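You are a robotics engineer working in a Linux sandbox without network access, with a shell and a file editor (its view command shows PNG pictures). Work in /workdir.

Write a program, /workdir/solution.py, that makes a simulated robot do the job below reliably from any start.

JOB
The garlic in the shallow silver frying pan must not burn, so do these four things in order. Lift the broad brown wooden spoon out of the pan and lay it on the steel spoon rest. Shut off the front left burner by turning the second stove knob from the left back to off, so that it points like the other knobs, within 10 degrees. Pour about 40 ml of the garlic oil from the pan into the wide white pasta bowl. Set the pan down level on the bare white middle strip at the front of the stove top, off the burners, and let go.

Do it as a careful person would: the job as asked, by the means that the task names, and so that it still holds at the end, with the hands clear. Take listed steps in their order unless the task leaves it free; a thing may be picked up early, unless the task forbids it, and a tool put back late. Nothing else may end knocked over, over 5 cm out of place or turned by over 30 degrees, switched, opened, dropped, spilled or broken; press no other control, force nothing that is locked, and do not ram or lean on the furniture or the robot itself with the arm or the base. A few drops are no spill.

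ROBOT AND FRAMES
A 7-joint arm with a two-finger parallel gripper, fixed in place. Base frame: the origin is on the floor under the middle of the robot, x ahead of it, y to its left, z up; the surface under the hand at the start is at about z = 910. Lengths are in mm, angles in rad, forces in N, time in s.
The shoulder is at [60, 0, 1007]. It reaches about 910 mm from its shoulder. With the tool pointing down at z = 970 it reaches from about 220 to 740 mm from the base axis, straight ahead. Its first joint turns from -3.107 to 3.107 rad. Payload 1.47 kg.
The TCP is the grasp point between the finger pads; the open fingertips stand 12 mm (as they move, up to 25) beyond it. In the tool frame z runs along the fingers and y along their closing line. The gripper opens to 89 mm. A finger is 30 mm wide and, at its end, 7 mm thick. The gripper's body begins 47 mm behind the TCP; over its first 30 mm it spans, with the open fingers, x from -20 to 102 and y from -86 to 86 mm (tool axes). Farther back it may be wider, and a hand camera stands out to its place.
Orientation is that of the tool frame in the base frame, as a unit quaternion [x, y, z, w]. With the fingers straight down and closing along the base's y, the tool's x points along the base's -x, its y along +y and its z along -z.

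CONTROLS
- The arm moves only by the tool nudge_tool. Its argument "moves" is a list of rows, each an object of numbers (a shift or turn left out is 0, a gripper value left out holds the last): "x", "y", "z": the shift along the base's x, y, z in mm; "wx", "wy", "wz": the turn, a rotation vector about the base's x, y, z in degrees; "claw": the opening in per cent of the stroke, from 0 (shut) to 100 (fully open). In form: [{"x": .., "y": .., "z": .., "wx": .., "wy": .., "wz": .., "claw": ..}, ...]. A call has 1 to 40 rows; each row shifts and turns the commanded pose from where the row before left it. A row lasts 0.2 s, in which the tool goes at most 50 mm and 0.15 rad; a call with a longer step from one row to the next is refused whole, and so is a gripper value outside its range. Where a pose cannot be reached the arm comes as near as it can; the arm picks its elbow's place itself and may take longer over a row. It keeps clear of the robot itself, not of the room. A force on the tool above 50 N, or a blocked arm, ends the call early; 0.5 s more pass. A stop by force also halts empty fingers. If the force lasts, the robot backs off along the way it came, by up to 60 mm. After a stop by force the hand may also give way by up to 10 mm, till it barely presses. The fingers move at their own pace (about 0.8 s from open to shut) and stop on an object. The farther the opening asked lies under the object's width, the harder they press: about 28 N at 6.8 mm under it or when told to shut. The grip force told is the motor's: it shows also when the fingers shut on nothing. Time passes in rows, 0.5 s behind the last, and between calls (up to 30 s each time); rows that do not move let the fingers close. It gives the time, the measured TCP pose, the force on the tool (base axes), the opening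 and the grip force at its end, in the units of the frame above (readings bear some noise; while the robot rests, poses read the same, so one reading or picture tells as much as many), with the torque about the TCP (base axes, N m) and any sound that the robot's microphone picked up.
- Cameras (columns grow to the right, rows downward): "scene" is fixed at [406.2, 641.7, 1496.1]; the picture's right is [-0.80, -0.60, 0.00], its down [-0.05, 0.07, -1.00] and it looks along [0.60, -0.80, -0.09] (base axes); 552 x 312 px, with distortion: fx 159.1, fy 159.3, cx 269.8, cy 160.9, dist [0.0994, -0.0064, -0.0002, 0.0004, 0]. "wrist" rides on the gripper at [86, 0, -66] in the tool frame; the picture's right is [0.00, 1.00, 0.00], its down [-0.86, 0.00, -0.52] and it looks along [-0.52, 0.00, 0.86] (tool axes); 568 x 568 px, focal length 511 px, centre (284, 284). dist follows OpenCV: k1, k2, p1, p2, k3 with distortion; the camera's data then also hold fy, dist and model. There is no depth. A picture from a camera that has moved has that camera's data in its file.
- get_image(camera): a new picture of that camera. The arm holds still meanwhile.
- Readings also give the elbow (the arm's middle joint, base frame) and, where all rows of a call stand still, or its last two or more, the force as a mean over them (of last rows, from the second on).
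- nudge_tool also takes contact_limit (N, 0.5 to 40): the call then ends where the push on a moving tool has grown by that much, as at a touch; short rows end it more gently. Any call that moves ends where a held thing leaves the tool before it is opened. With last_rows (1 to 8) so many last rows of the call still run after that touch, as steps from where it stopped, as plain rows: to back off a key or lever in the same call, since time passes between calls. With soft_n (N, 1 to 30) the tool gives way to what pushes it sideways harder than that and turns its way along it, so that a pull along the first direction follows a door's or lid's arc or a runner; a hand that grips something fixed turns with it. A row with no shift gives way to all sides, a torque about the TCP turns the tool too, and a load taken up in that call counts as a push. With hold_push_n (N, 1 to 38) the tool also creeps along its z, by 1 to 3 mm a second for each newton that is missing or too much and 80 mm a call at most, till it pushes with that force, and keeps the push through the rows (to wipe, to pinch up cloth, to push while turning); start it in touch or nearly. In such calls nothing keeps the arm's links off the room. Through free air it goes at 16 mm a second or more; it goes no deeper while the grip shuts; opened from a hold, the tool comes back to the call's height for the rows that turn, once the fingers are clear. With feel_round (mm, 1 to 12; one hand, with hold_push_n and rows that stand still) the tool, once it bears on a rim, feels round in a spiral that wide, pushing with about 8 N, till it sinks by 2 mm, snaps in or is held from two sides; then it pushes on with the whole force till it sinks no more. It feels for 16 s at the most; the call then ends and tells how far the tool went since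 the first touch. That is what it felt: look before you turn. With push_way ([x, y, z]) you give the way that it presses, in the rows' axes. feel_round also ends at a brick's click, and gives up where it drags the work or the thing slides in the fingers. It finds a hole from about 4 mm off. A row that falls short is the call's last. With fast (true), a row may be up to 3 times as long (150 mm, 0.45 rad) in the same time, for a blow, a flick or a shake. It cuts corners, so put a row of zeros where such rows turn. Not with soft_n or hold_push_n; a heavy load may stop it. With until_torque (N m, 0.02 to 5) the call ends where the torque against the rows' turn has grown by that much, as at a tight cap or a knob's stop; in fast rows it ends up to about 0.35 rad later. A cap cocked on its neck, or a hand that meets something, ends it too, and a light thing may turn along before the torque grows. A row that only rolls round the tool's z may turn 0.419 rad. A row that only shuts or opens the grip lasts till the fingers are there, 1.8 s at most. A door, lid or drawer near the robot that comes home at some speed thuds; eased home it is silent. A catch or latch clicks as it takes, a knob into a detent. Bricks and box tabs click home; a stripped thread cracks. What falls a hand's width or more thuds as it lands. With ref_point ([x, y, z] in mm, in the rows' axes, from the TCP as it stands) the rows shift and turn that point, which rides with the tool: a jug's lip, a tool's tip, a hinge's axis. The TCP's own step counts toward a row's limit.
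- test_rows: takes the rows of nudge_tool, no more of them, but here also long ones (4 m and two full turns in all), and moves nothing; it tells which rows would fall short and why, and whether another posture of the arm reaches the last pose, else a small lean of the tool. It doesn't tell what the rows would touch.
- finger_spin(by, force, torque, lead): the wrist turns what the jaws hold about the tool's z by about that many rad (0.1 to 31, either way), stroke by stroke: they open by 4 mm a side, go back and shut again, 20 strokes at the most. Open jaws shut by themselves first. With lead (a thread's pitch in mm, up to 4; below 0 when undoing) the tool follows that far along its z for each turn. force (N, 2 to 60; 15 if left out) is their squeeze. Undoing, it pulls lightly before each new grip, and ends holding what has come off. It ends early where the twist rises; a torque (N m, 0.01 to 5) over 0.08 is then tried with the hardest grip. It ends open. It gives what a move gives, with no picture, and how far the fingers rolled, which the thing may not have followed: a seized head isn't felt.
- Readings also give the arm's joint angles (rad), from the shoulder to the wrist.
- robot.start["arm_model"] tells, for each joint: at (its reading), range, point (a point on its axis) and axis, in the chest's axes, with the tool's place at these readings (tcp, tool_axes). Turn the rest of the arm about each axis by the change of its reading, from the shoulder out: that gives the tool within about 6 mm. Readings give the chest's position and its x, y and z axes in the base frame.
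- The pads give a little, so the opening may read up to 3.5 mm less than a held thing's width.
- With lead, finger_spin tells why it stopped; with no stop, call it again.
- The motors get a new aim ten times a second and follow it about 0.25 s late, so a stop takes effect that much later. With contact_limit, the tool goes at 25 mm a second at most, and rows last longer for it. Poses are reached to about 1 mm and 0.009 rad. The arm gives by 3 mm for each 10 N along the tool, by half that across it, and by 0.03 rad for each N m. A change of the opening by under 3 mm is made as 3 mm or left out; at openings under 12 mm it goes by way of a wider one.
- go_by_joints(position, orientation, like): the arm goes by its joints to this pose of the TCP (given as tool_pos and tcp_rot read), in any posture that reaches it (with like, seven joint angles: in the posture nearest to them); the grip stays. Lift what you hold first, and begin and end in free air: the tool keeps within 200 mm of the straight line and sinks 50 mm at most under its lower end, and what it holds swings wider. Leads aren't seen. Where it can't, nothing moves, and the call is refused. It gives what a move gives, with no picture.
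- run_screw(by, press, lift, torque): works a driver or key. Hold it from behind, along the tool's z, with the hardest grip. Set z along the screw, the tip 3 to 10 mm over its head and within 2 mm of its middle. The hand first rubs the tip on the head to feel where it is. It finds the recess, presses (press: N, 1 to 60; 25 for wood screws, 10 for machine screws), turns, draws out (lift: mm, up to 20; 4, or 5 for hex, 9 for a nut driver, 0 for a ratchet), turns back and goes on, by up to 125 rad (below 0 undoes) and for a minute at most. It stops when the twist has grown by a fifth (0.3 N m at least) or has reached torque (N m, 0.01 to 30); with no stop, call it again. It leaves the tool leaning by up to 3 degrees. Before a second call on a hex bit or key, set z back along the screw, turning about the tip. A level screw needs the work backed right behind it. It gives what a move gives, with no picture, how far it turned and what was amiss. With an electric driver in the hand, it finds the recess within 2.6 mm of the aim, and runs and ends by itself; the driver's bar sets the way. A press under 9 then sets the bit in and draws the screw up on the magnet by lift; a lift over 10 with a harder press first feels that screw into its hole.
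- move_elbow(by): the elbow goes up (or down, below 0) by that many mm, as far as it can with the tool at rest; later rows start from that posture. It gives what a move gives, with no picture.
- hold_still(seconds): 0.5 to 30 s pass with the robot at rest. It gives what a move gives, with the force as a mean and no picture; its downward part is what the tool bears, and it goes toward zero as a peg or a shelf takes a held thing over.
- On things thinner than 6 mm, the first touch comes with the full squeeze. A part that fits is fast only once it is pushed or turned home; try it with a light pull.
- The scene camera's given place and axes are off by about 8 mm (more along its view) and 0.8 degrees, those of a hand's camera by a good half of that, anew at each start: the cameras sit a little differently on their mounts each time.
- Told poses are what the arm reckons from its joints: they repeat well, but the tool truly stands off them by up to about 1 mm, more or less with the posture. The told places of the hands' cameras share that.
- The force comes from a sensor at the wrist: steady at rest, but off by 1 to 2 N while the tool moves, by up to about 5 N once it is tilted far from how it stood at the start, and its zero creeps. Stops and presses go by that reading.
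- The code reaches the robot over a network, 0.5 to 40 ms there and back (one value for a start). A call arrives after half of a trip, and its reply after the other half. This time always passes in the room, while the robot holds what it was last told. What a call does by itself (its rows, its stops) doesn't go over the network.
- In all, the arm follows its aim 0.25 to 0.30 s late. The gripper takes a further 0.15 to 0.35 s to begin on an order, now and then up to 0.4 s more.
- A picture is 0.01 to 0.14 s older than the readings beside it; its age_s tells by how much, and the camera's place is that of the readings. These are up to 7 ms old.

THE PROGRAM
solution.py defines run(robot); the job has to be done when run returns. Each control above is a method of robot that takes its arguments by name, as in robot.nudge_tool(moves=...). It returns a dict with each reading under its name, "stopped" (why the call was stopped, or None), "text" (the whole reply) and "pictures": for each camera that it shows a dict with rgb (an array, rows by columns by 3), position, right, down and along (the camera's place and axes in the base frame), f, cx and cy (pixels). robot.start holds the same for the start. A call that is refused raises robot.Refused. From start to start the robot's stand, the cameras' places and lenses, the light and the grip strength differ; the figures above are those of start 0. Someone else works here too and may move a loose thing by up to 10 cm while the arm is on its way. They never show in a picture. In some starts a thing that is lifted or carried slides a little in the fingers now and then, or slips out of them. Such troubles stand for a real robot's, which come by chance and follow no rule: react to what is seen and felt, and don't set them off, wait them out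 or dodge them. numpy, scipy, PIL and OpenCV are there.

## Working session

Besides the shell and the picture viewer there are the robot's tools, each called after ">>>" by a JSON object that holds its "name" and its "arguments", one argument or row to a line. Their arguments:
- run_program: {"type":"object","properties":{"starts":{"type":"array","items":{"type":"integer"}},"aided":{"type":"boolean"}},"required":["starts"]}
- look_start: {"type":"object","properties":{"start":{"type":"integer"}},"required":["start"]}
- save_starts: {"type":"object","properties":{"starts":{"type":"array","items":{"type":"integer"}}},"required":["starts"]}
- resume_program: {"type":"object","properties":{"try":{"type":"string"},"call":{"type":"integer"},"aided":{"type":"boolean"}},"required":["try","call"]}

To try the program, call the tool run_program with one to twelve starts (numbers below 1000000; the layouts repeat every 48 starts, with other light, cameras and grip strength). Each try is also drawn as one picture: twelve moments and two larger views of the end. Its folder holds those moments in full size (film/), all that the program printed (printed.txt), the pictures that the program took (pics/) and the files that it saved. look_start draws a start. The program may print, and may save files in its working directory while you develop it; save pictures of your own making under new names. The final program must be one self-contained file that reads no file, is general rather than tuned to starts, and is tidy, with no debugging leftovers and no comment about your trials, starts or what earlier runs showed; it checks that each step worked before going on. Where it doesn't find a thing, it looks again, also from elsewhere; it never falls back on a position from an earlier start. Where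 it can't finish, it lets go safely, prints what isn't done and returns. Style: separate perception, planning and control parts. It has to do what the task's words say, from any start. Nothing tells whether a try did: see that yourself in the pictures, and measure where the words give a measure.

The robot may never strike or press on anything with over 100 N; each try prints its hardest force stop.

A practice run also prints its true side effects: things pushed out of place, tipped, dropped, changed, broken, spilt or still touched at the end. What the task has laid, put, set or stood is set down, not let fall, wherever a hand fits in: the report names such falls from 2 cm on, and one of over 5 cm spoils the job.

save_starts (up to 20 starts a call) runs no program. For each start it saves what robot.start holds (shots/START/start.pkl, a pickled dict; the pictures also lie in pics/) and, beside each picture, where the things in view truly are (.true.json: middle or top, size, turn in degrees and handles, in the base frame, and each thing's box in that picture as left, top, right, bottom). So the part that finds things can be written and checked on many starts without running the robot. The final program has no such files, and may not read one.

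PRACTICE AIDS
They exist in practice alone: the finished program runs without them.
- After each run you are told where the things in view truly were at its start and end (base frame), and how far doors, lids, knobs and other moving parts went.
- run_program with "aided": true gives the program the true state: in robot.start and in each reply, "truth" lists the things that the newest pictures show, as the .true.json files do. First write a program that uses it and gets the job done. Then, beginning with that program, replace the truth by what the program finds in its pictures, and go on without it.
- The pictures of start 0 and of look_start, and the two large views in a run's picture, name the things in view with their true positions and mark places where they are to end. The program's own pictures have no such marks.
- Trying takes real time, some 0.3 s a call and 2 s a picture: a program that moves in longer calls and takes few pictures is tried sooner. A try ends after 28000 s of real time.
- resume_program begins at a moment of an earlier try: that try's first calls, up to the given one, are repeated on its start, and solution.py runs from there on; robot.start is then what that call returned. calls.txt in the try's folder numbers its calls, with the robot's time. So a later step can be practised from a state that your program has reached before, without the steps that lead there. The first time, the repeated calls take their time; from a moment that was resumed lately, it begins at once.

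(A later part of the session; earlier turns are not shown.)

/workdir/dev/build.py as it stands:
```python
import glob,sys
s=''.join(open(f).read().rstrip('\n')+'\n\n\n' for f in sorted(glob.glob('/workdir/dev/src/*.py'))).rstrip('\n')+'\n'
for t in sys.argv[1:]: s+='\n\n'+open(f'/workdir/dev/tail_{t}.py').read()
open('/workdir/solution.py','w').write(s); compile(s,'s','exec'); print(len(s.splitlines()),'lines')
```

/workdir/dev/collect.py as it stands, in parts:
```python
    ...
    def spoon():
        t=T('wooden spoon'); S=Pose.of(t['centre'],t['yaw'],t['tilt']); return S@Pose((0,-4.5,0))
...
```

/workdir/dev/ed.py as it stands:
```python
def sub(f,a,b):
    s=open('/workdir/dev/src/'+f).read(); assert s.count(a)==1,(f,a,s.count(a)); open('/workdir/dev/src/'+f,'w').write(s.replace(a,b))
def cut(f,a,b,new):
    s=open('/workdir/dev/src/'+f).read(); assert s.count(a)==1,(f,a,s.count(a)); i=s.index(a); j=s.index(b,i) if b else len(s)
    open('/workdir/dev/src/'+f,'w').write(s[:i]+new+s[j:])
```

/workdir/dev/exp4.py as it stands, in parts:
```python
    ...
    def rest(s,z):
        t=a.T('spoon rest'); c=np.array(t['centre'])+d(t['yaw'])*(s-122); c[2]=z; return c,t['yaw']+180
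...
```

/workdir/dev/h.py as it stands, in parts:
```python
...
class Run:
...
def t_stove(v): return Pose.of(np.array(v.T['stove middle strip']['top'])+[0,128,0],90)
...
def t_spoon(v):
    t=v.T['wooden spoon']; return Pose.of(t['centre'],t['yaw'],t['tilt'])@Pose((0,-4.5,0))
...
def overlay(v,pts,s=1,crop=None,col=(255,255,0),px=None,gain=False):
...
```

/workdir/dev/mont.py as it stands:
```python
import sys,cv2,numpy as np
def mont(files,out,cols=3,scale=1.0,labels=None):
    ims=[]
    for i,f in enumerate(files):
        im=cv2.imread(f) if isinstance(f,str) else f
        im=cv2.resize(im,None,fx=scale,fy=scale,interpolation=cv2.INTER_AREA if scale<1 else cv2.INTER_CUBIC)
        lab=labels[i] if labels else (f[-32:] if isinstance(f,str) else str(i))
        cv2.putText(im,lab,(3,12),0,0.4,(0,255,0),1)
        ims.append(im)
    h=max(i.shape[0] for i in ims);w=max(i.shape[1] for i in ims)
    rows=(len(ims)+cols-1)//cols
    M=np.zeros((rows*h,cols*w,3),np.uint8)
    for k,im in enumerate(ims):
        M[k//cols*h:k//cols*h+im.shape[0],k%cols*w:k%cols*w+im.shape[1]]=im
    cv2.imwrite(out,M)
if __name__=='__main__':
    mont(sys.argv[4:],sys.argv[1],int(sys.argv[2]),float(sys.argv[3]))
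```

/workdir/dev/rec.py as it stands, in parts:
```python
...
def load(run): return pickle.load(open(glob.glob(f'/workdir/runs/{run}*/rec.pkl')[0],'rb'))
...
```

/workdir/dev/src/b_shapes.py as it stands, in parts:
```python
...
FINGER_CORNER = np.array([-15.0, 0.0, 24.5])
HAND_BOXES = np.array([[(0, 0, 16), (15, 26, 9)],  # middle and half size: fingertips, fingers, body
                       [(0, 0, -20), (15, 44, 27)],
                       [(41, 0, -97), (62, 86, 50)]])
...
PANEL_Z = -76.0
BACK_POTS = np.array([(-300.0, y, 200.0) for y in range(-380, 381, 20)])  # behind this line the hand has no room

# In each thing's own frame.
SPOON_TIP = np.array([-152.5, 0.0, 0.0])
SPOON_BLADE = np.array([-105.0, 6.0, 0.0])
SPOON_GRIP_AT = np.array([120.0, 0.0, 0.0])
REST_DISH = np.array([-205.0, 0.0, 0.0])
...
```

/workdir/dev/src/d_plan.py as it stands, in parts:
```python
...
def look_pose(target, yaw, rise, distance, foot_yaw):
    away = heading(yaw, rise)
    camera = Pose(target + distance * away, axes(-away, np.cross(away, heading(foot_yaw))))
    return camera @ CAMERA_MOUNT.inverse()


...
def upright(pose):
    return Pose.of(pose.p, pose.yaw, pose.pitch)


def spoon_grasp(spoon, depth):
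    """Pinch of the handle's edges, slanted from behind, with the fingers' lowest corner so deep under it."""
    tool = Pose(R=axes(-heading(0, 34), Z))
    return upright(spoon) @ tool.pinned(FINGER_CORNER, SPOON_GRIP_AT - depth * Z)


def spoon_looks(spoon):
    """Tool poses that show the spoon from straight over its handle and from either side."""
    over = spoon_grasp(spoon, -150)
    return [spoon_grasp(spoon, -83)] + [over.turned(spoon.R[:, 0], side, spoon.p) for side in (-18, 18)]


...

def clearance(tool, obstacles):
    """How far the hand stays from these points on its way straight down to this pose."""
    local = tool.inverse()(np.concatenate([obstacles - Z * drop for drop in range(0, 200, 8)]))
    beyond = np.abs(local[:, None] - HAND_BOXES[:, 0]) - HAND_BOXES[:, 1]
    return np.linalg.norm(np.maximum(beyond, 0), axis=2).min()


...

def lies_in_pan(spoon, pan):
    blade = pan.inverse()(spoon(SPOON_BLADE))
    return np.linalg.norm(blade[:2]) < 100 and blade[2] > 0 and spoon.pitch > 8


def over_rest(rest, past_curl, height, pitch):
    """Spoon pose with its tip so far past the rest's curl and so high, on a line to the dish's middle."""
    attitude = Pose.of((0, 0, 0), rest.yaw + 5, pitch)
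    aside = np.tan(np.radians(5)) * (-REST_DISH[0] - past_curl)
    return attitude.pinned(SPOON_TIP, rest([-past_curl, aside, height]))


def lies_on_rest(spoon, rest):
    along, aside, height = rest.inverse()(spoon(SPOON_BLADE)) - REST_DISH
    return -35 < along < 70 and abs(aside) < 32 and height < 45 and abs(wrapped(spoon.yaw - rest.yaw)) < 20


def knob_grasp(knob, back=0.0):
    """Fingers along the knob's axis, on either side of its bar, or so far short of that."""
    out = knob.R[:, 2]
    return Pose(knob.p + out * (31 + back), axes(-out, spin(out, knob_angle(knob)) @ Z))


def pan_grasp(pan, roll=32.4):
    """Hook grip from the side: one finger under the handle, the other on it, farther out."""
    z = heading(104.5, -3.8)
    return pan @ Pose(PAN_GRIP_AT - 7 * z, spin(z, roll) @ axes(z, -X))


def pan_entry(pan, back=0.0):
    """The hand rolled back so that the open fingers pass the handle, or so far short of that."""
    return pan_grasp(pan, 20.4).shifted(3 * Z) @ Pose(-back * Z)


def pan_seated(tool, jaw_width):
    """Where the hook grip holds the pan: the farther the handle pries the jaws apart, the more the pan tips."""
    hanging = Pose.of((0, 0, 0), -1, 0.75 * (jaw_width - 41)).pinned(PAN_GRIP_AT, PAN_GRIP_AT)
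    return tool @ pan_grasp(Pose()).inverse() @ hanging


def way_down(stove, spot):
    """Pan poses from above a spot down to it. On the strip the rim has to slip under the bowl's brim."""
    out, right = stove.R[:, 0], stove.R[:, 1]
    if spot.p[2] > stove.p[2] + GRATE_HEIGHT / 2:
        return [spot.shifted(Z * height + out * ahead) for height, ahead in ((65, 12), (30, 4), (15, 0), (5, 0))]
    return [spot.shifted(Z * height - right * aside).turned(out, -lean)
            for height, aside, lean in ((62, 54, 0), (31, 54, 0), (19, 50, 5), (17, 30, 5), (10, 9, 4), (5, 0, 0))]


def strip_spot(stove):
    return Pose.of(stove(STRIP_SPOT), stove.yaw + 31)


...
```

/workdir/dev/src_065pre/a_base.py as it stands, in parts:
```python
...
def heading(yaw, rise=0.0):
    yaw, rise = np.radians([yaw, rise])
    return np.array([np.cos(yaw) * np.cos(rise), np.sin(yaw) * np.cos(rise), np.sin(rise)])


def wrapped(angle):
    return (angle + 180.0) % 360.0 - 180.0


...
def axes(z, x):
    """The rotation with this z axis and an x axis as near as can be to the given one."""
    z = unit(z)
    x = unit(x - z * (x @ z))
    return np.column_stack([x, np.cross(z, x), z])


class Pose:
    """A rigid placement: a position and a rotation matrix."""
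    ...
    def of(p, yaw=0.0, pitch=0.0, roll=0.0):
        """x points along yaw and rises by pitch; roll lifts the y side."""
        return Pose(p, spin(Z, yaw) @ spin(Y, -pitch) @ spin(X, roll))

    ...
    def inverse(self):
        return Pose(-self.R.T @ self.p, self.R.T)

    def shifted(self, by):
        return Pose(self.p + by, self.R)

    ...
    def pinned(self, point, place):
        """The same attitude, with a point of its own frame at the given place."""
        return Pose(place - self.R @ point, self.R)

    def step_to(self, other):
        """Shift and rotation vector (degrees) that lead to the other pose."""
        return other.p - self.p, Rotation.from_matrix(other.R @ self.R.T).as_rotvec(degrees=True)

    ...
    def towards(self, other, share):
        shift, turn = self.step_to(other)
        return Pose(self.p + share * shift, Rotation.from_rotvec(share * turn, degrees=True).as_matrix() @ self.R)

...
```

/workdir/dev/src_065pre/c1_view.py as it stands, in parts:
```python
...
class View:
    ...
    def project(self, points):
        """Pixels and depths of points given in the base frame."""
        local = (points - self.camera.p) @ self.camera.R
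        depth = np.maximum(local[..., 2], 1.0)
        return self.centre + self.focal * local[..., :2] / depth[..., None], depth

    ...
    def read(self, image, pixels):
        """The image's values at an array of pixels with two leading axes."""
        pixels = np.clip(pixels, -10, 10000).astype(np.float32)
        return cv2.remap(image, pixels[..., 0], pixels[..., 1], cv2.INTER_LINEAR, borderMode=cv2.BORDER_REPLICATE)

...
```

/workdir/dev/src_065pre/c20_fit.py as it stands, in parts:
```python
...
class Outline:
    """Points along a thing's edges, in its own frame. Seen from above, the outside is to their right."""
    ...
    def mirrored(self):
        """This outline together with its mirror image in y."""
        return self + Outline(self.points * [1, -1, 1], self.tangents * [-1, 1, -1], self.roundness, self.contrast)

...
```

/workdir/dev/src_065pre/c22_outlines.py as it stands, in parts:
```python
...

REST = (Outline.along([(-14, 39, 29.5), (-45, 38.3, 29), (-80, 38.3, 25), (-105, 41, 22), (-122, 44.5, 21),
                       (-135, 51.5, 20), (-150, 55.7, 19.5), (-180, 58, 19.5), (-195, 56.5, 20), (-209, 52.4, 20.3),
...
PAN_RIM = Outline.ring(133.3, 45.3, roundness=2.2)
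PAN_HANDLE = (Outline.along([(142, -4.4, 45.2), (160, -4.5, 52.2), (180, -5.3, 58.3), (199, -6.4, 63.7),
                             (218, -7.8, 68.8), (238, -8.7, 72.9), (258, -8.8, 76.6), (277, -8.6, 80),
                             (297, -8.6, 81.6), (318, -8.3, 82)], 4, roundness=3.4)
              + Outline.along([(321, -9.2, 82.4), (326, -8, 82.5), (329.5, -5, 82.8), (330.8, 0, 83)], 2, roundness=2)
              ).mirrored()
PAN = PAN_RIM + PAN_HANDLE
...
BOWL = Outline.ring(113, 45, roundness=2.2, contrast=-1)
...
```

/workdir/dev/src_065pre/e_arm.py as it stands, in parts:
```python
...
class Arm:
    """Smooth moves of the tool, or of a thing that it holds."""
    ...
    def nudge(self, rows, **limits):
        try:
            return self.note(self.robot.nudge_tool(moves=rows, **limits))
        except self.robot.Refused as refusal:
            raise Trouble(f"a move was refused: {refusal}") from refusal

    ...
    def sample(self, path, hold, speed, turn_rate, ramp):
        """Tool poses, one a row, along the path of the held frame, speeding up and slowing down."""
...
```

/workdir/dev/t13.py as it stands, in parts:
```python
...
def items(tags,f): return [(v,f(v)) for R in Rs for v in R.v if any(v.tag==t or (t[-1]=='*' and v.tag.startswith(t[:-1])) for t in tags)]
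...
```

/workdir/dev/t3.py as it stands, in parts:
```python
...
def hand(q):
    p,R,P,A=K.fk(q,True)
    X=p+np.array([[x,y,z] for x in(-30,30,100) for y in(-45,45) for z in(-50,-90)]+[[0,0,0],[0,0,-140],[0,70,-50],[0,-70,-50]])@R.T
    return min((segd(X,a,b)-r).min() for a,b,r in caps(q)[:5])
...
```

>>> {"name": "run_program", "arguments": {
  "starts": [0],
  "aided": true
}}

```text
start 0: the program ran to its end; ended at 22 s after 15 calls; force stops 0; side effects: none; picture: runs/069_start0/film.png
truly, at the start (base frame, mm): wooden spoon middle [369.0, -452.0, 985.0], turned 147.0 degrees; spoon rest middle [252.0, -711.0, 930.0], turned -91.0 degrees; front left burner knob middle [485.0, -303.0, 838.0], turned to 90.0 degrees (shut 0.0, open 165.0); frying pan middle [408.0, -429.0, 978.0], turned 152.0 degrees; pasta bowl middle [62.0, -469.0, 956.0], turned 180.0 degrees; stove middle strip top [281.0, -435.0, 914.0], turned 180.0 degrees; burner grate middle [62.0, -472.0, 922.0], turned 180.0 degrees; stock pot lid middle [62.0, -699.0, 1094.0], turned -90.0 degrees; stock pot middle [62.0, -699.0, 1003.0], turned -90.0 degrees; burner grate middle [62.0, -696.0, 922.0], turned 0.0 degrees; oven knob middle [283.0, -303.0, 838.0], turned to 0.0 degrees (shut 0.0, open 265.0); burner grate middle [500.0, -472.0, 922.0], turned -180.0 degrees
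truly, at the end (base frame, mm): wooden spoon middle [369.0, -452.0, 985.0], turned 147.0 degrees; spoon rest middle [252.0, -711.0, 930.0], turned -91.0 degrees; front left burner knob middle [485.0, -303.0, 838.0], turned to 90.0 degrees (shut 0.0, open 165.0); frying pan middle [408.0, -429.0, 978.0], turned 152.0 degrees; pasta bowl middle [62.0, -469.0, 956.0], turned 180.0 degrees; stove middle strip top [281.0, -435.0, 914.0], turned 180.0 degrees
truly, parts that move: front left burner knob turns from 0 (shut) to 165 (open) degrees: 90 at the start, 90 to 90 on the way, 90 at the end; oven knob turns from 0 (shut) to 265 (open) degrees: 0 at the start, 0 to 0 on the way, 0 at the end
```

```bash
cd /workdir/dev; cat > t76.py <<'EOF'
from h import *
O=pickle.load(open('/workdir/runs/069_start0/hand.pkl','rb')); ims=[]
for k,(P,p,R,w) in enumerate(O):
    T=Pose(p,R); C=Pose(P['position'],np.column_stack([P[q] for q in ('right','down','along')]))
    zs=np.arange(-240,50,0.5); us=np.arange(-120,120,0.5); U,Zz=np.meshgrid(us,zs,indexing='ij')
    G=np.stack([0*U,U,Zz],-1) if k<3 else np.stack([U,0*U,Zz],-1)
    L=C.inverse()(T(G.reshape(-1,3))); px=cv2.projectPoints(L,np.zeros(3),np.zeros(3),np.array([[P['f'],0,P['cx']],[0,P['f'],P['cy']],[0,0,1.]]),np.array(P['dist'],float))[0].reshape(*U.shape,2).astype(np.float32)
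    im=cv2.remap(P['rgb'][...,::-1].copy(),px,None,cv2.INTER_CUBIC); im=(255*(im/255)**0.6).astype(np.uint8)
    for u in range(-100,101,20):
        for z in range(-220,41,20): cv2.circle(im,(int((z+240)*2),int((u+120)*2)),2 if u and z else 3,(0,255,255) if u and z else (0,0,255),-1)
    ims.append(im); print(w)
cv2.imwrite('/tmp/a.png',np.vstack([np.hstack(ims[:2]),np.hstack(ims[2:])]))
EOF
python3 t76.py
```

```text
30.0
88.8
30.0
30.0
```

View /tmp/a.png

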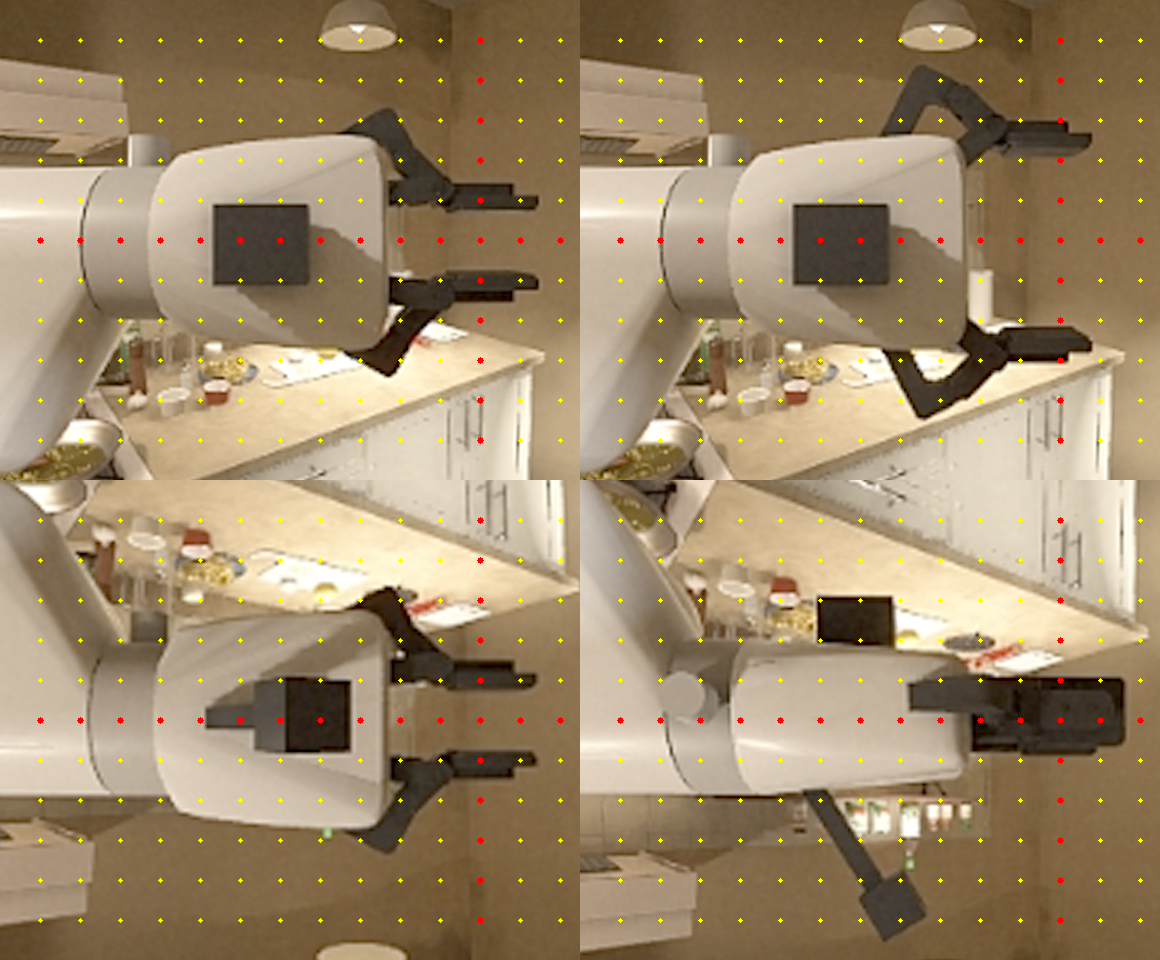

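```bash
cd /workdir/dev; cat > t77.py <<'EOF'
from h import *
R=Run('065_start136'); T=R.v[-1].T; S=t_stove(R.v[-1])
for k in ('saucepan','stock pot','stock pot lid','spoon rest','cast iron griddle'):
    t=T[k]; print(k,{a:(S.inverse()(b) if a in('centre','handles') and len(b) else b) for a,b in t.items() if a!='name'})
V=[R.v[i] for i in (2,3,9,10)]
xs=np.arange(-520,-180,0.75); ims=[]
for z in (110,140):
  row=[]
  for v in V[:3]:
    ys=np.arange(-140,200,0.75); G=np.stack(np.meshgrid(xs,ys,indexing='ij'),-1); P=S(np.dstack([G,np.full(G.shape[:2],z)]))
    im=v.read(v.rgb,v.project(P)[0])[...,::-1]; im=(255*(im/255)**0.6).astype(np.uint8).copy()
    for x in range(-500,-180,50):
        for y in range(-100,200,50): cv2.circle(im,(int((y+140)/.75),int((x+520)/.75)),3,(0,0,255) if (x==-300 or y==0) else (0,255,255),-1)
    row.append(im)
  ims.append(np.hstack(row))
cv2.imwrite('/tmp/a.png',np.vstack(ims))
EOF
python3 t77.py
```

```text
saucepan {'centre': array([-377., -143.,   79.]), 'size': [381.0, 208.0, 117.0], 'yaw': 154.0, 'tilt': 0, 'foot_top_z': [934.0, 1051.0], 'handles': array([[-330.,  -27.,  125.]])}
stock pot {'centre': array([-392.,  219.,   89.]), 'size': [278.0, 218.0, 137.0], 'yaw': -90.0, 'tilt': 0, 'foot_top_z': [934.0, 1071.0], 'handles': array([[-527.,  219.,  127.],
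       [-257.,  219.,  127.]])}
stock pot lid {'centre': array([-392.,  219.,  180.]), 'size': [220.0, 220.0, 59.0], 'yaw': -90.0, 'tilt': 0, 'foot_top_z': [1064.0, 1124.0], 'handles': array([[-392.,  219.,  204.]])}
spoon rest {'centre': array([-404.,   29.,   16.]), 'size': [245.0, 118.0, 31.0], 'yaw': -91.0, 'tilt': 0, 'foot_top_z': [914.0, 945.0]}
cast iron griddle {'centre': array([-393., -271.,  113.]), 'size': [314.0, 200.0, 17.0], 'yaw': 30.0, 'tilt': 0, 'foot_top_z': [1019.0, 1036.0], 'handles': array([[-342., -357.,  117.]])}
```

View /tmp/a.png

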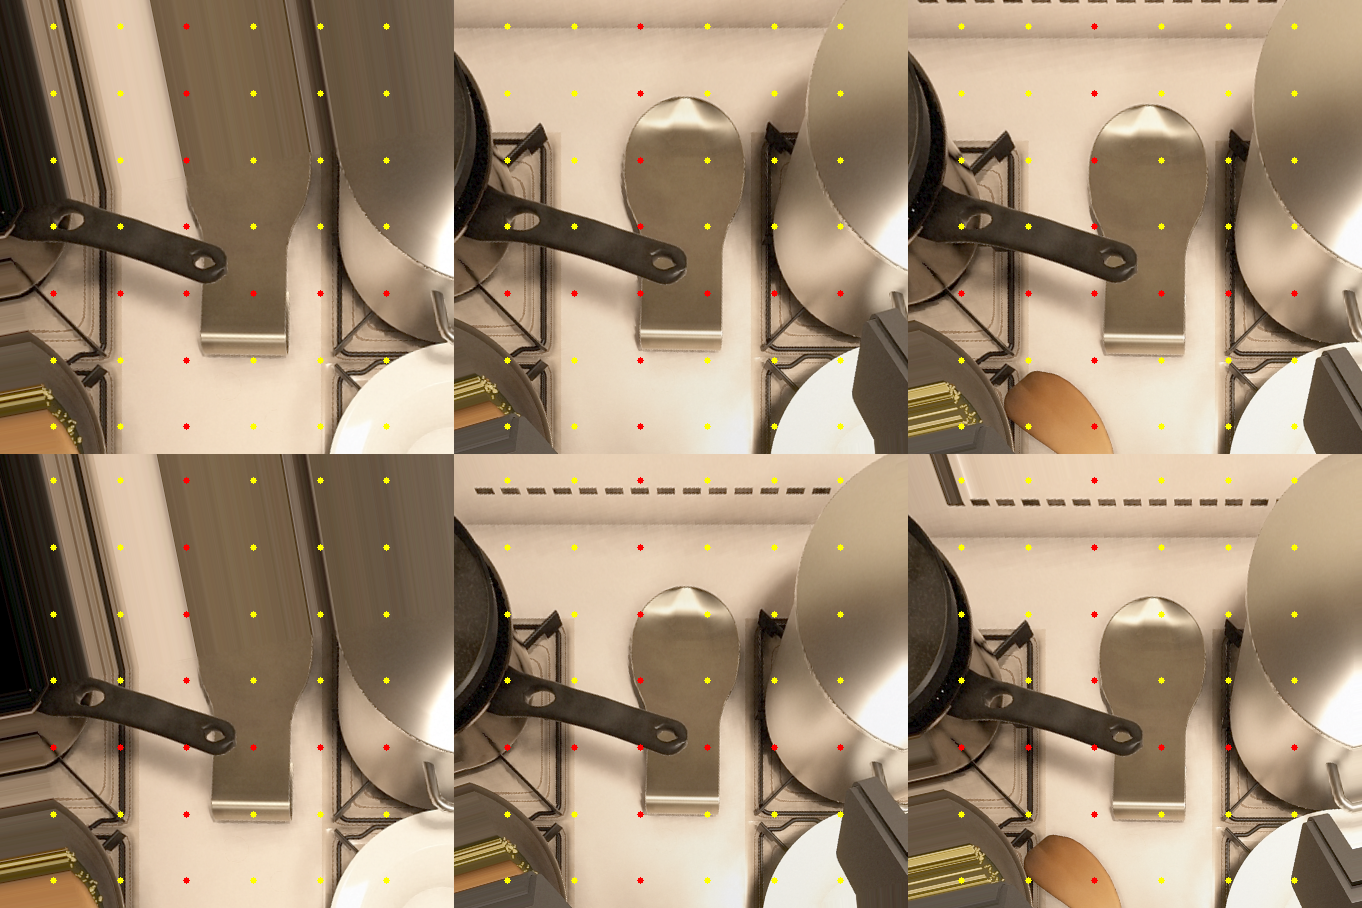

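```bash
cd /workdir/dev; python3 - <<'EOF'
from ed import *
cut('b_shapes.py','HAND_BOXES =','CAMERA_MOUNT','''HAND_BOXES = np.array([[(0, 0, 3), (15, 24, 21.5)],  # middle and half size, a third open: fingertips
                       [(0, 0, -25), (17, 47, 10)],  # links
                       [(0, 0, -47), (17, 64, 12)],  # knuckles
                       [(0, 0, -64), (27, 53, 17)],  # palm
                       [(-9, 0, -180), (46, 53, 99)],  # body
                       [(70, 0, -88), (35, 14, 38)]])  # camera
''')
cut('b_shapes.py','BACK_POTS =','\n# In each','')
sub('c22_outlines.py','''REST = (Outline''','''GRATES = Outline.along([(-280, 112, 20), (-48, 112, 20), (-48, 320, 20)], 8).mirrored()
BACK_POTS = (Outline.along([(-290, -330, 140), (-290, -130, 140), (-325, -45, 128), (-296, 18, 132), (-310, 36, 135),
                            (-326, 24, 133)], 8)
             + Outline.along([(-392, 108, 157), (-315, 140, 157), (-250, 180, 130), (-250, 330, 130)], 8))

REST = (Outline''')
cut('d_plan.py','def spoon_grasp','def spoon_looks','''def spoon_grasp(spoon, depth, along=SPOON_GRIP_AT[0], rise=34.0, roll=0.0):
    """Pinch of the handle's edges with the fingers' lowest corner so deep under it. roll leans the hand to its y."""
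    tool = Pose(R=axes(-heading(0, rise), -X)).pinned(FINGER_CORNER, along * X - depth * Z)
    return upright(spoon) @ Pose.of((0, 0, 0), roll=-roll) @ tool


''')
cut('d_plan.py','def clearance','def lies_in_pan','')
cut('d_plan.py','def lies_on_rest','def knob_grasp','''def lies_on_rest(spoon, rest):
    along, aside, height = rest.inverse()(spoon(SPOON_BLADE)) - REST_DISH
    return -35 < along < 45 and abs(aside) < 32 and height < 45 and abs(wrapped(spoon.yaw - rest.yaw)) < 20


def clearance(tool, obstacles):
    """How far the hand stays from these points on its way straight down to this pose, up to 20 mm."""
    near = obstacles[np.linalg.norm(obstacles[:, :2] - tool.p[:2], axis=1) < 190]
    local = tool.inverse()(np.concatenate([near - Z * drop for drop in range(0, 150, 12)]))
    beyond = np.abs(local[:, None] - HAND_BOXES[:, 0]) - HAND_BOXES[:, 1]
    return np.linalg.norm(np.maximum(beyond, 0), axis=2).min(initial=20)


def fallen_grasp(spoon, rest, obstacles):
    """A steep pinch that leaves the hand room, or None. It is near the blade unless the rest bears the blade."""
    farthest = 145 if rest.inverse()(spoon(SPOON_TIP))[0] < -70 else 55
    merits = {}
    for along, rise, roll in itertools.product(range(-5, farthest + 1, 10), (75, 90, 60), (0, 8, -8)):
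        depth = min(spoon(along * X)[2] - rest.p[2], 16)
        grasp = spoon_grasp(spoon, depth, along, rise, roll)
        room = clearance(grasp, obstacles)
        if room > 5:
            merits[grasp] = along + 5 * min(room, 16) - 2 * abs(roll)
    return max(merits, key=merits.get, default=None)


def low_way(spoon, rest, past_curl, roll):
    """Spoon poses from where it lies, under the pans' handles, to just over the rest with its tip so far along."""
    along, _, height = rest.inverse()(spoon(SPOON_TIP))
    lift, pitch = max(48 - height, 18), (3 if past_curl > 150 else -8)
    last = over_rest(rest, past_curl, 53 - (past_curl - 17) * np.sin(np.radians(pitch)), pitch)
    return [upright(spoon).shifted(lift * Z),
            over_rest(rest, max(-along, 0) + 15, height + lift, spoon.pitch) @ Pose.of((0, 0, 0), roll=roll / 2),
            last @ Pose.of((0, 0, 0), roll=roll)]


def farthest_hop(spoon, grasp, rest, obstacles):
    """The low way that brings the spoon farthest onto the rest and leaves the hand room, or None."""
    grip = upright(spoon).inverse() @ grasp
    behind = rest.inverse()(spoon(SPOON_TIP))[0]
    for past_curl, roll in itertools.product(range(264, int(max(30 - behind, 50)), -8), (0, -8, -16, 8, 16)):
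        way = low_way(spoon, rest, past_curl, roll)
        poses = [way[-1].shifted(-22 * Z)] + [a.towards(b, share) for a, b in zip(way, way[1:])
                                              for share in (1, 0.75, 0.5, 0.25)]
        if all(clearance(pose @ grip, obstacles) > 9 for pose in poses):
            return way
    return None


''')
EOF
cat > t78.py <<'EOF'
from h import *
S=Pose.of((331,-357,914),90); pan=S@Pose.of((-171,-217,20),62); bowl=Pose(S([-163,219,20])); rest=S@Pose.of((-282,27,0),-0.7)
obs=np.vstack([pan(PAN.points),bowl(BOWL.points),S((GRATES+BACK_POTS).points)])
C=[((-77.5,9.1,5),43,0),((-77.5,9.1,15.7),43,8),((-97.2,79.3,4),15,0),((-173.2,49.5,69.9),4,16),((-284.3,46.2,35.7),6,3),((-108.9,56.8,4.3),30,0),((-142,-1.5,6),42,0),((-110,-20,5),55,0),((-120,40,5),10,0),((-200,50,20),5,-7),((-95,-40,60),50,22),((-100,-50,35),55,-13),((-330,45,33),5,3)]
for p,yaw,pitch in C:
    sp=S@Pose.of(p,yaw,pitch); print(p,yaw,pitch)
    for k in range(4):
        if lies_on_rest(sp,rest): print('    on rest'); break
        t=time.time(); g=fallen_grasp(sp,rest,obs)
        if g is None: print('    no grasp'); break
        t1=time.time()-t; grip=upright(sp).inverse()@g; way=farthest_hop(sp,g,rest,obs)
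        s='    along %.0f rise %.0f roll %.0f room %.1f'%(grip(FINGER_CORNER)[0],np.degrees(np.arctan2(np.hypot(*grip.R[1:,2]),-grip.R[0,2])),np.degrees(np.arctan2(-grip.R[1,2],-grip.R[2,2])),clearance(g,obs))
        if way is None: print(s,'no way'); break
        e=way[-1]; W=[Pose.of((x,y,914),90)@S.inverse()@e@grip for x,y in((381,-357),(281,-407))]
        print(s,'-> tip',rest.inverse()(e(SPOON_TIP)),'roll %.0f'%np.degrees(np.arcsin(e.R[2,1])),'tcp',S.inverse()((e@grip).p),'wrist dist',[round(np.linalg.norm(w(-270*Z)-[60,0,1007])) for w in W],'t %.2f %.2f'%(t1,time.time()-t))
        sp=upright(e).shifted(-19*Z)
EOF
python3 t78.py
```

```text
(-77.5, 9.1, 5) 43 0
    no grasp
(-77.5, 9.1, 15.7) 43 8
    no grasp
(-97.2, 79.3, 4) 15 0
    no grasp
(-173.2, 49.5, 69.9) 4 16
    along 55 rise 75 roll -0 room 20.0 -> tip [-184.     1.8   44.3] roll -16 tcp [-268.3   49.1   65.8] wrist dist [648, 671] t 0.09 0.17
    along 145 rise 75 roll -8 room 9.8 no way
(-284.3, 46.2, 35.7) 6 3
    along 145 rise 90 roll -8 room 8.0 no way
(-108.9, 56.8, 4.3) 30 0
    no grasp
(-142, -1.5, 6) 42 0
    along 5 rise 90 roll 8 room 14.9 no way
(-110, -20, 5) 55 0
    no grasp
(-120, 40, 5) 10 0
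    along 25 rise 90 roll 0 room 5.4 -> tip [-72.   11.6  60.7] roll 8 tcp [-190.5   49.1   57.2] wrist dist [636, 637] t 0.09 0.29
    no grasp
(-200, 50, 20) 5 -7
    no grasp
(-95, -40, 60) 50 22
    no grasp
(-100, -50, 35) 55 -13
    no grasp
(-330, 45, 33) 5 3
    along 145 rise 75 roll -8 room 6.6 no way
```

```bash
cd /workdir/dev; cat > t79.py <<'EOF'
from h import *
S=Pose.of((331,-357,914),90); pan=S@Pose.of((-171,-217,20),62); bowl=Pose(S([-163,219,20])); rest=S@Pose.of((-282,27,0),-0.7)
O=dict(rim=pan(PAN_RIM.points),handle=pan(PAN_HANDLE.points),bowl=bowl(BOWL.points),grate=S(GRATES.points),pots=S(BACK_POTS.points))
N='tip link knuck palm body cam'.split()
def why(tool):
    out=[]
    for k,o in O.items():
        local=tool.inverse()(np.concatenate([o-Z*d for d in range(0,150,12)])); b=np.abs(local[:,None]-HAND_BOXES[:,0])-HAND_BOXES[:,1]
        d=(np.linalg.norm(np.maximum(b,0),axis=2)+np.minimum(b.max(2),0)).min(0)
        out+=['%s-%s %.0f'%(N[i],k,d[i]) for i in range(6) if d[i]<10]
    return out
if __name__=='__main__':
  for p,yaw,pitch in [((-77.5,9.1,5),43,0),((-97.2,79.3,4),15,0),((-108.9,56.8,4.3),30,0),((-200,50,20),5,-7),((-284.3,46.2,35.7),6,3)]:
    sp=S@Pose.of(p,yaw,pitch); print(p,yaw,pitch)
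    for along in ((-5,25) if p[0]>-150 else (85,115,145)):
        for roll in (0,8,-8): print('   ',along,roll,why(spoon_grasp(sp,min(16,sp(along*X)[2]-914),along,90,roll)))
EOF
python3 t79.py
```

```text
(-77.5, 9.1, 5) 43 0
    -5 0 ['cam-rim 9', 'tip-handle -4', 'link-handle -9', 'knuck-handle -10', 'palm-handle -17', 'body-handle 6']
    -5 8 ['tip-handle -4', 'link-handle -10', 'knuck-handle -12', 'palm-handle -16', 'body-handle 7']
    -5 -8 ['cam-rim 7', 'tip-handle -7', 'link-handle -7', 'knuck-handle -10', 'palm-handle -16', 'body-handle 5']
    25 0 ['tip-handle -12', 'link-handle -9', 'knuck-handle -12', 'palm-handle -14', 'body-handle 4']
    25 8 ['tip-handle -10', 'link-handle -7', 'knuck-handle -10', 'palm-handle -15', 'body-handle 4']
    25 -8 ['tip-handle -14', 'link-handle -10', 'knuck-handle -12', 'palm-handle -15', 'body-handle 3', 'cam-handle 1']
(-97.2, 79.3, 4) 15 0
    -5 0 ['body-handle 7', 'link-bowl -6', 'knuck-bowl -6', 'palm-bowl 6']
    -5 8 ['tip-bowl 10', 'link-bowl -7', 'knuck-bowl -10', 'palm-bowl 1', 'tip-grate 8']
    -5 -8 ['body-handle -1', 'link-bowl -2', 'knuck-bowl 1']
    25 0 ['knuck-handle 2', 'palm-handle 2', 'body-handle 3', 'link-bowl -5', 'knuck-bowl -6', 'palm-bowl 6', 'tip-grate 4']
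    25 8 ['knuck-handle 8', 'palm-handle 9', 'body-handle 8', 'link-bowl -7', 'knuck-bowl -11', 'palm-bowl -1', 'tip-grate 2']
    25 -8 ['link-handle 9', 'knuck-handle -2', 'palm-handle -3', 'body-handle -3', 'link-bowl 0', 'knuck-bowl 1', 'tip-grate 4']
(-108.9, 56.8, 4.3) 30 0
    -5 0 ['body-handle 7', 'knuck-bowl -1', 'palm-bowl 8']
    -5 8 ['link-bowl 7', 'knuck-bowl -8', 'palm-bowl -1']
    -5 -8 ['knuck-handle 5', 'palm-handle 5', 'body-handle 0', 'knuck-bowl 6']
    25 0 ['knuck-handle -2', 'palm-handle 2', 'body-handle 4', 'link-bowl 8', 'knuck-bowl -6', 'palm-bowl 7']
    25 8 ['knuck-handle 4', 'palm-handle 9', 'body-handle 10', 'link-bowl 1', 'knuck-bowl -11', 'palm-bowl -1']
    25 -8 ['link-handle 5', 'knuck-handle -7', 'palm-handle -6', 'body-handle -3', 'knuck-bowl 3']
(-200, 50, 20) 5 -7
    85 0 ['body-handle 4', 'link-bowl 5', 'knuck-bowl -5', 'palm-bowl 8']
    85 8 ['link-bowl -0', 'knuck-bowl -12', 'palm-bowl -2']
    85 -8 ['body-handle -1', 'knuck-bowl 3']
    115 0 ['knuck-handle 2', 'palm-handle -1', 'body-handle -2', 'knuck-bowl -2']
    115 8 ['knuck-handle 8', 'palm-handle 5', 'body-handle 0', 'link-bowl 4', 'knuck-bowl -8', 'palm-bowl 1']
    115 -8 ['knuck-handle -1', 'palm-handle -4', 'body-handle -4', 'knuck-bowl 7']
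    145 0 ['tip-handle 5', 'link-handle -8', 'knuck-handle -12', 'palm-handle -16', 'body-handle -2', 'knuck-bowl 9']
    145 8 ['tip-handle 7', 'link-handle -5', 'knuck-handle -8', 'palm-handle -13', 'body-handle -2', 'knuck-bowl 1', 'palm-bowl 6']
    145 -8 ['tip-handle 3', 'link-handle -5', 'knuck-handle -8', 'palm-handle -16', 'body-handle -1']
(-284.3, 46.2, 35.7) 6 3
    85 0 ['cam-pots -4']
    85 8 ['link-bowl 8', 'knuck-bowl 9', 'cam-pots 5']
    85 -8 ['cam-pots -14']
    115 0 ['link-bowl 2']
    115 8 ['link-bowl -1']
    115 -8 ['link-bowl 9', 'cam-pots 7']
    145 0 ['link-bowl 1']
    145 8 ['link-bowl -4']
    145 -8 ['link-bowl 8']
```

```bash
cd /workdir/dev; cat > t80.py <<'EOF'
from h import *
ims=[]
for n in ('065_start136','065_start133','065_start134','065_start135','065_start137','065_start138'):
    R=Run(n); v=[v for v in R.v if v.tag.startswith('carry<pick_up')][0]; T=t_spoon(v)
    g=v.tool.inverse()@T; print(n,'w',v.jaw_width,'grip point in tool',g(SPOON_GRIP_AT),'axis',g.R[:,0].round(2),v.T['wooden spoon']['tilt'])
    ims.append(cv2.resize(overlay(v,[],gain=True),(400,400)))
cv2.imwrite('/tmp/a.png',np.vstack([np.hstack(ims[:3]),np.hstack(ims[3:])]))
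EOF
python3 t80.py; cd /workdir/runs; for n in 031_start8 051_start109 058_start117 061_start120 061_start125 064_start121; do echo $n; grep -n -B2 "left the tool" $n/log.txt 2>/dev/null | cut -c1-130; done
```

```text
065_start136 w 21.6 grip point in tool [ 3.9  1.3 16. ] axis [-0.6  0.  -0.8] 17
065_start133 w 21.6 grip point in tool [ 4.6  0.9 16.6] axis [-0.6  0.  -0.8] 17
065_start134 w 21.6 grip point in tool [ 2.5  1.6 15.6] axis [-0.6  0.  -0.8] 17
065_start135 w 21.4 grip point in tool [ 3.6  1.7 15.6] axis [-0.6  0.  -0.8] 17
065_start137 w 21.6 grip point in tool [ 2.7 -0.  16.1] axis [-0.6 -0.  -0.8] 17
065_start138 w 21.6 grip point in tool [ 1.1  0.8 16.8] axis [-0.6  0.  -0.8] 17
031_start8
051_start109
7-17.5 #6 find_pan PAN_RIM 0.89/0.33 389 OK [ 597.4 -526.8  933.2] 151.8 0.0 0.0 w 88.7 fz 3.6
8-26.0 #7 spoon_still_at SPOON 0.75/0.40 155 OK [ 471.3 -498.1  984.5] 147.1 17.4 17.4 w 32.5 fz 2.2
9:35.4 STOP stopped in row 7: the held thing left the tool; the commanded pose is  [0.5 1.2 2.3]
058_start117
9-36.2 #8 spoon_sag SPOON 0.77/0.55 93 OK [ 364.5 -546.2 1028.5] 161.2 25.4 25.4 w 22.1 fz -0.5
10-36.2 spoon_sag 31.9 []
11:38.1 STOP stopped in row 7: the held thing left the tool; the commanded pose is  [ 0.   0.  -0.1]
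061_start120
6-15.2 #6 find_pan PAN_RIM 0.87/0.33 375 OK [ 548.1 -526.   933.9] 152.0 0.0 0.0 w 88.8 fz -0.2
7-23.8 #7 spoon_still_at SPOON 0.77/0.40 151 OK [ 422.3 -497.   985.8] 147.4 17.4 17.5 w 31.6 fz 0.1
8:33.5 STOP stopped in row 7: the held thing left the tool; the commanded pose is  [0.  0.3 0. ]
9-36.0 #8 spoon_still_at SPOON 0.64/0.40 152 OK [ 424.2 -494.8  985.5] 164.2 17.1 17.3 w 32.0 fz -0.3
10:42.7 STOP stopped in row 7: the held thing left the tool; the commanded pose is  [ 0.2  0.3 -0.2]
061_start125
6-17.2 #6 find_pan PAN_RIM 0.83/0.33 386 OK [ 547.9 -476.   933.3] 151.8 0.0 0.0 w 88.7 fz -0.1
7-25.7 #7 spoon_still_at SPOON 0.78/0.40 164 OK [ 421.9 -447.1  985. ] 147.2 17.6 17.6 w 31.5 fz 0.0
8:35.3 STOP stopped in row 6: the held thing left the tool; the commanded pose is  [-0.1  0.4 -0.1]
064_start121
6-15.3 #6 find_pan PAN_RIM 0.90/0.33 378 OK [ 496.4 -578.2  933.6] 151.7 0.0 0.0 w 88.9 fz 0.0
7-24.6 #7 spoon_still_at SPOON 0.78/0.40 152 OK [ 370.8 -548.4  985.8] 147.0 17.4 17.5 w 32.3 fz 0.3
8:34.0 STOP stopped in row 6: the held thing left the tool; the commanded pose is  [-0.3 -0.2  0.1]
```

View /tmp/a.png

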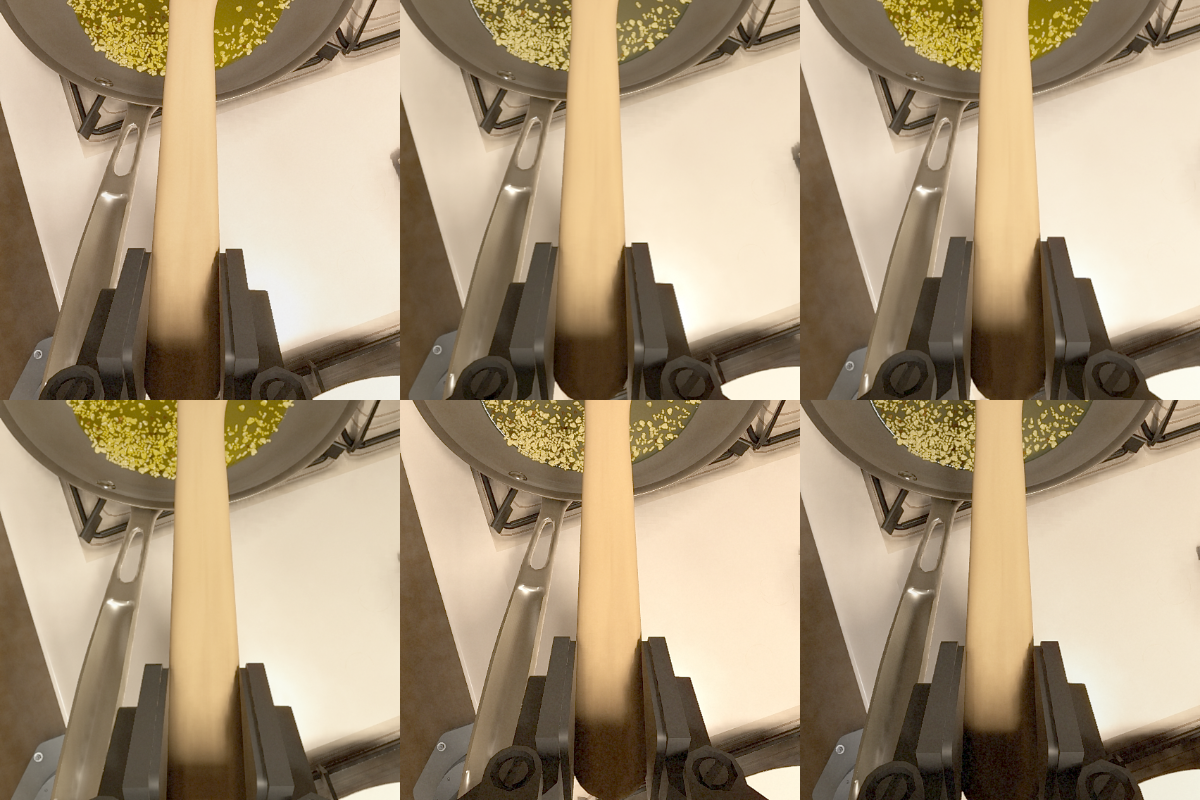

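```bash
cd /workdir/dev; cp -r src src_hop1; cat > tail_replay.py <<'EOF'
def run(robot):
    np.set_printoptions(precision=1,suppress=True)
    arm=Arm(robot); rest=Pose.of((303.6,-639.6,914),89.3)
    spoon=Pose.of((422.1,-498.8,986.3+70),161,17.4); hold=arm.pose.inverse()@spoon
    poses,_=arm.sample([over_rest(rest,-15,90,17)],hold,140,30,0.3)
    for i in range(0,len(poses),2):
        st=arm.nudge([dict(zip(("x","y","z","wx","wy","wz"),np.r_[a.step_to(b)].tolist())) for a,b in zip([arm.pose]+poses[i:i+1],poses[i:i+2])])
        r=robot.get_image(camera='wrist'); t=[t for t in r['truth'] if t['name']=='wooden spoon']
        print(i+2,arm.time,arm.width,st,[(arm.pose.inverse()(x['centre']),x['tilt']) for x in t])
        if st: break
EOF
python3 build.py replay
```

```text
1484 lines
```

>>> {"name": "resume_program", "arguments": {
  "try": "065_start136",
  "call": 25,
  "aided": true
}}

```text
start 136: the program ran to its end; ended at 39 s after 6 calls; force stops 0; side effects: wooden spoon was let fall 3 cm into its place; picture: runs/070_start136/film.png
truly, at the start (base frame, mm): wooden spoon middle [419.0, -502.0, 985.0], turned 147.0 degrees; spoon rest middle [302.0, -761.0, 930.0], turned -91.0 degrees; front left burner knob middle [535.0, -353.0, 838.0], turned to 90.0 degrees (shut 0.0, open 165.0); frying pan middle [458.0, -479.0, 978.0], turned 152.0 degrees; pasta bowl middle [112.0, -519.0, 956.0], turned 180.0 degrees; stove middle strip top [331.0, -485.0, 914.0], turned 180.0 degrees; hood light knob middle [100.0, -471.0, 1655.0], turned to 90.0 degrees (shut 0.0, open 90.0)
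truly, at the end (base frame, mm): wooden spoon middle [369.0, -480.0, 1000.0], turned 138.0 degrees; spoon rest middle [302.0, -761.0, 930.0], turned -91.0 degrees; front left burner knob middle [535.0, -353.0, 838.0], turned to 90.0 degrees (shut 0.0, open 165.0); frying pan middle [458.0, -479.0, 978.0], turned 152.0 degrees; pasta bowl middle [112.0, -519.0, 956.0], turned 180.0 degrees; stove middle strip top [331.0, -485.0, 914.0], turned 180.0 degrees; oven knob middle [333.0, -353.0, 838.0], turned to 0.0 degrees (shut 0.0, open 265.0); burner grate middle [112.0, -523.0, 922.0], turned 180.0 degrees; front right burner knob middle [131.0, -353.0, 838.0], turned to 0.0 degrees (shut 0.0, open 165.0); burner grate middle [550.0, -523.0, 922.0], turned 180.0 degrees; back right burner knob middle [31.0, -353.0, 838.0], turned to 0.0 degrees (shut 0.0, open 165.0); stock pot middle [112.0, -749.0, 1003.0], turned -90.0 degrees; back left burner knob middle [635.0, -353.0, 838.0], turned to 0.0 degrees (shut 0.0, open 165.0)
truly, parts that move: front left burner knob turns from 0 (shut) to 165 (open) degrees: 90 at the start, 90 to 90 on the way, 90 at the end; hood light knob turns from 0 (shut) to 90 (open) degrees: 90 at the start, 90 to 90 on the way, 90 at the end; oven knob turns from 0 (shut) to 265 (open) degrees: 0 at the start, 0 to 0 on the way, 0 at the end; back left burner knob turns from 0 (shut) to 165 (open) degrees: 0 at the start, 0 to 0 on the way, 0 at the end; front right burner knob turns from 0 (shut) to 165 (open) degrees: 0 at the start, 0 to 0 on the way, 0 at the end; back right burner knob turns from 0 (shut) to 165 (open) degrees: 0 at the start, 0 to 0 on the way, 0 at the end
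2 37.0 21.6 None [(array([ 71.4,   4.9, 116. ]), 17)]
4 38.0 21.6 None [(array([ 70.9,   4.9, 115.7]), 17)]
6 39.1 0.0 stopped in row 2: the held thing left the tool; the commanded pose is now the measured one [(array([ 38.5, -16.9, 155.4]), 17)]
```

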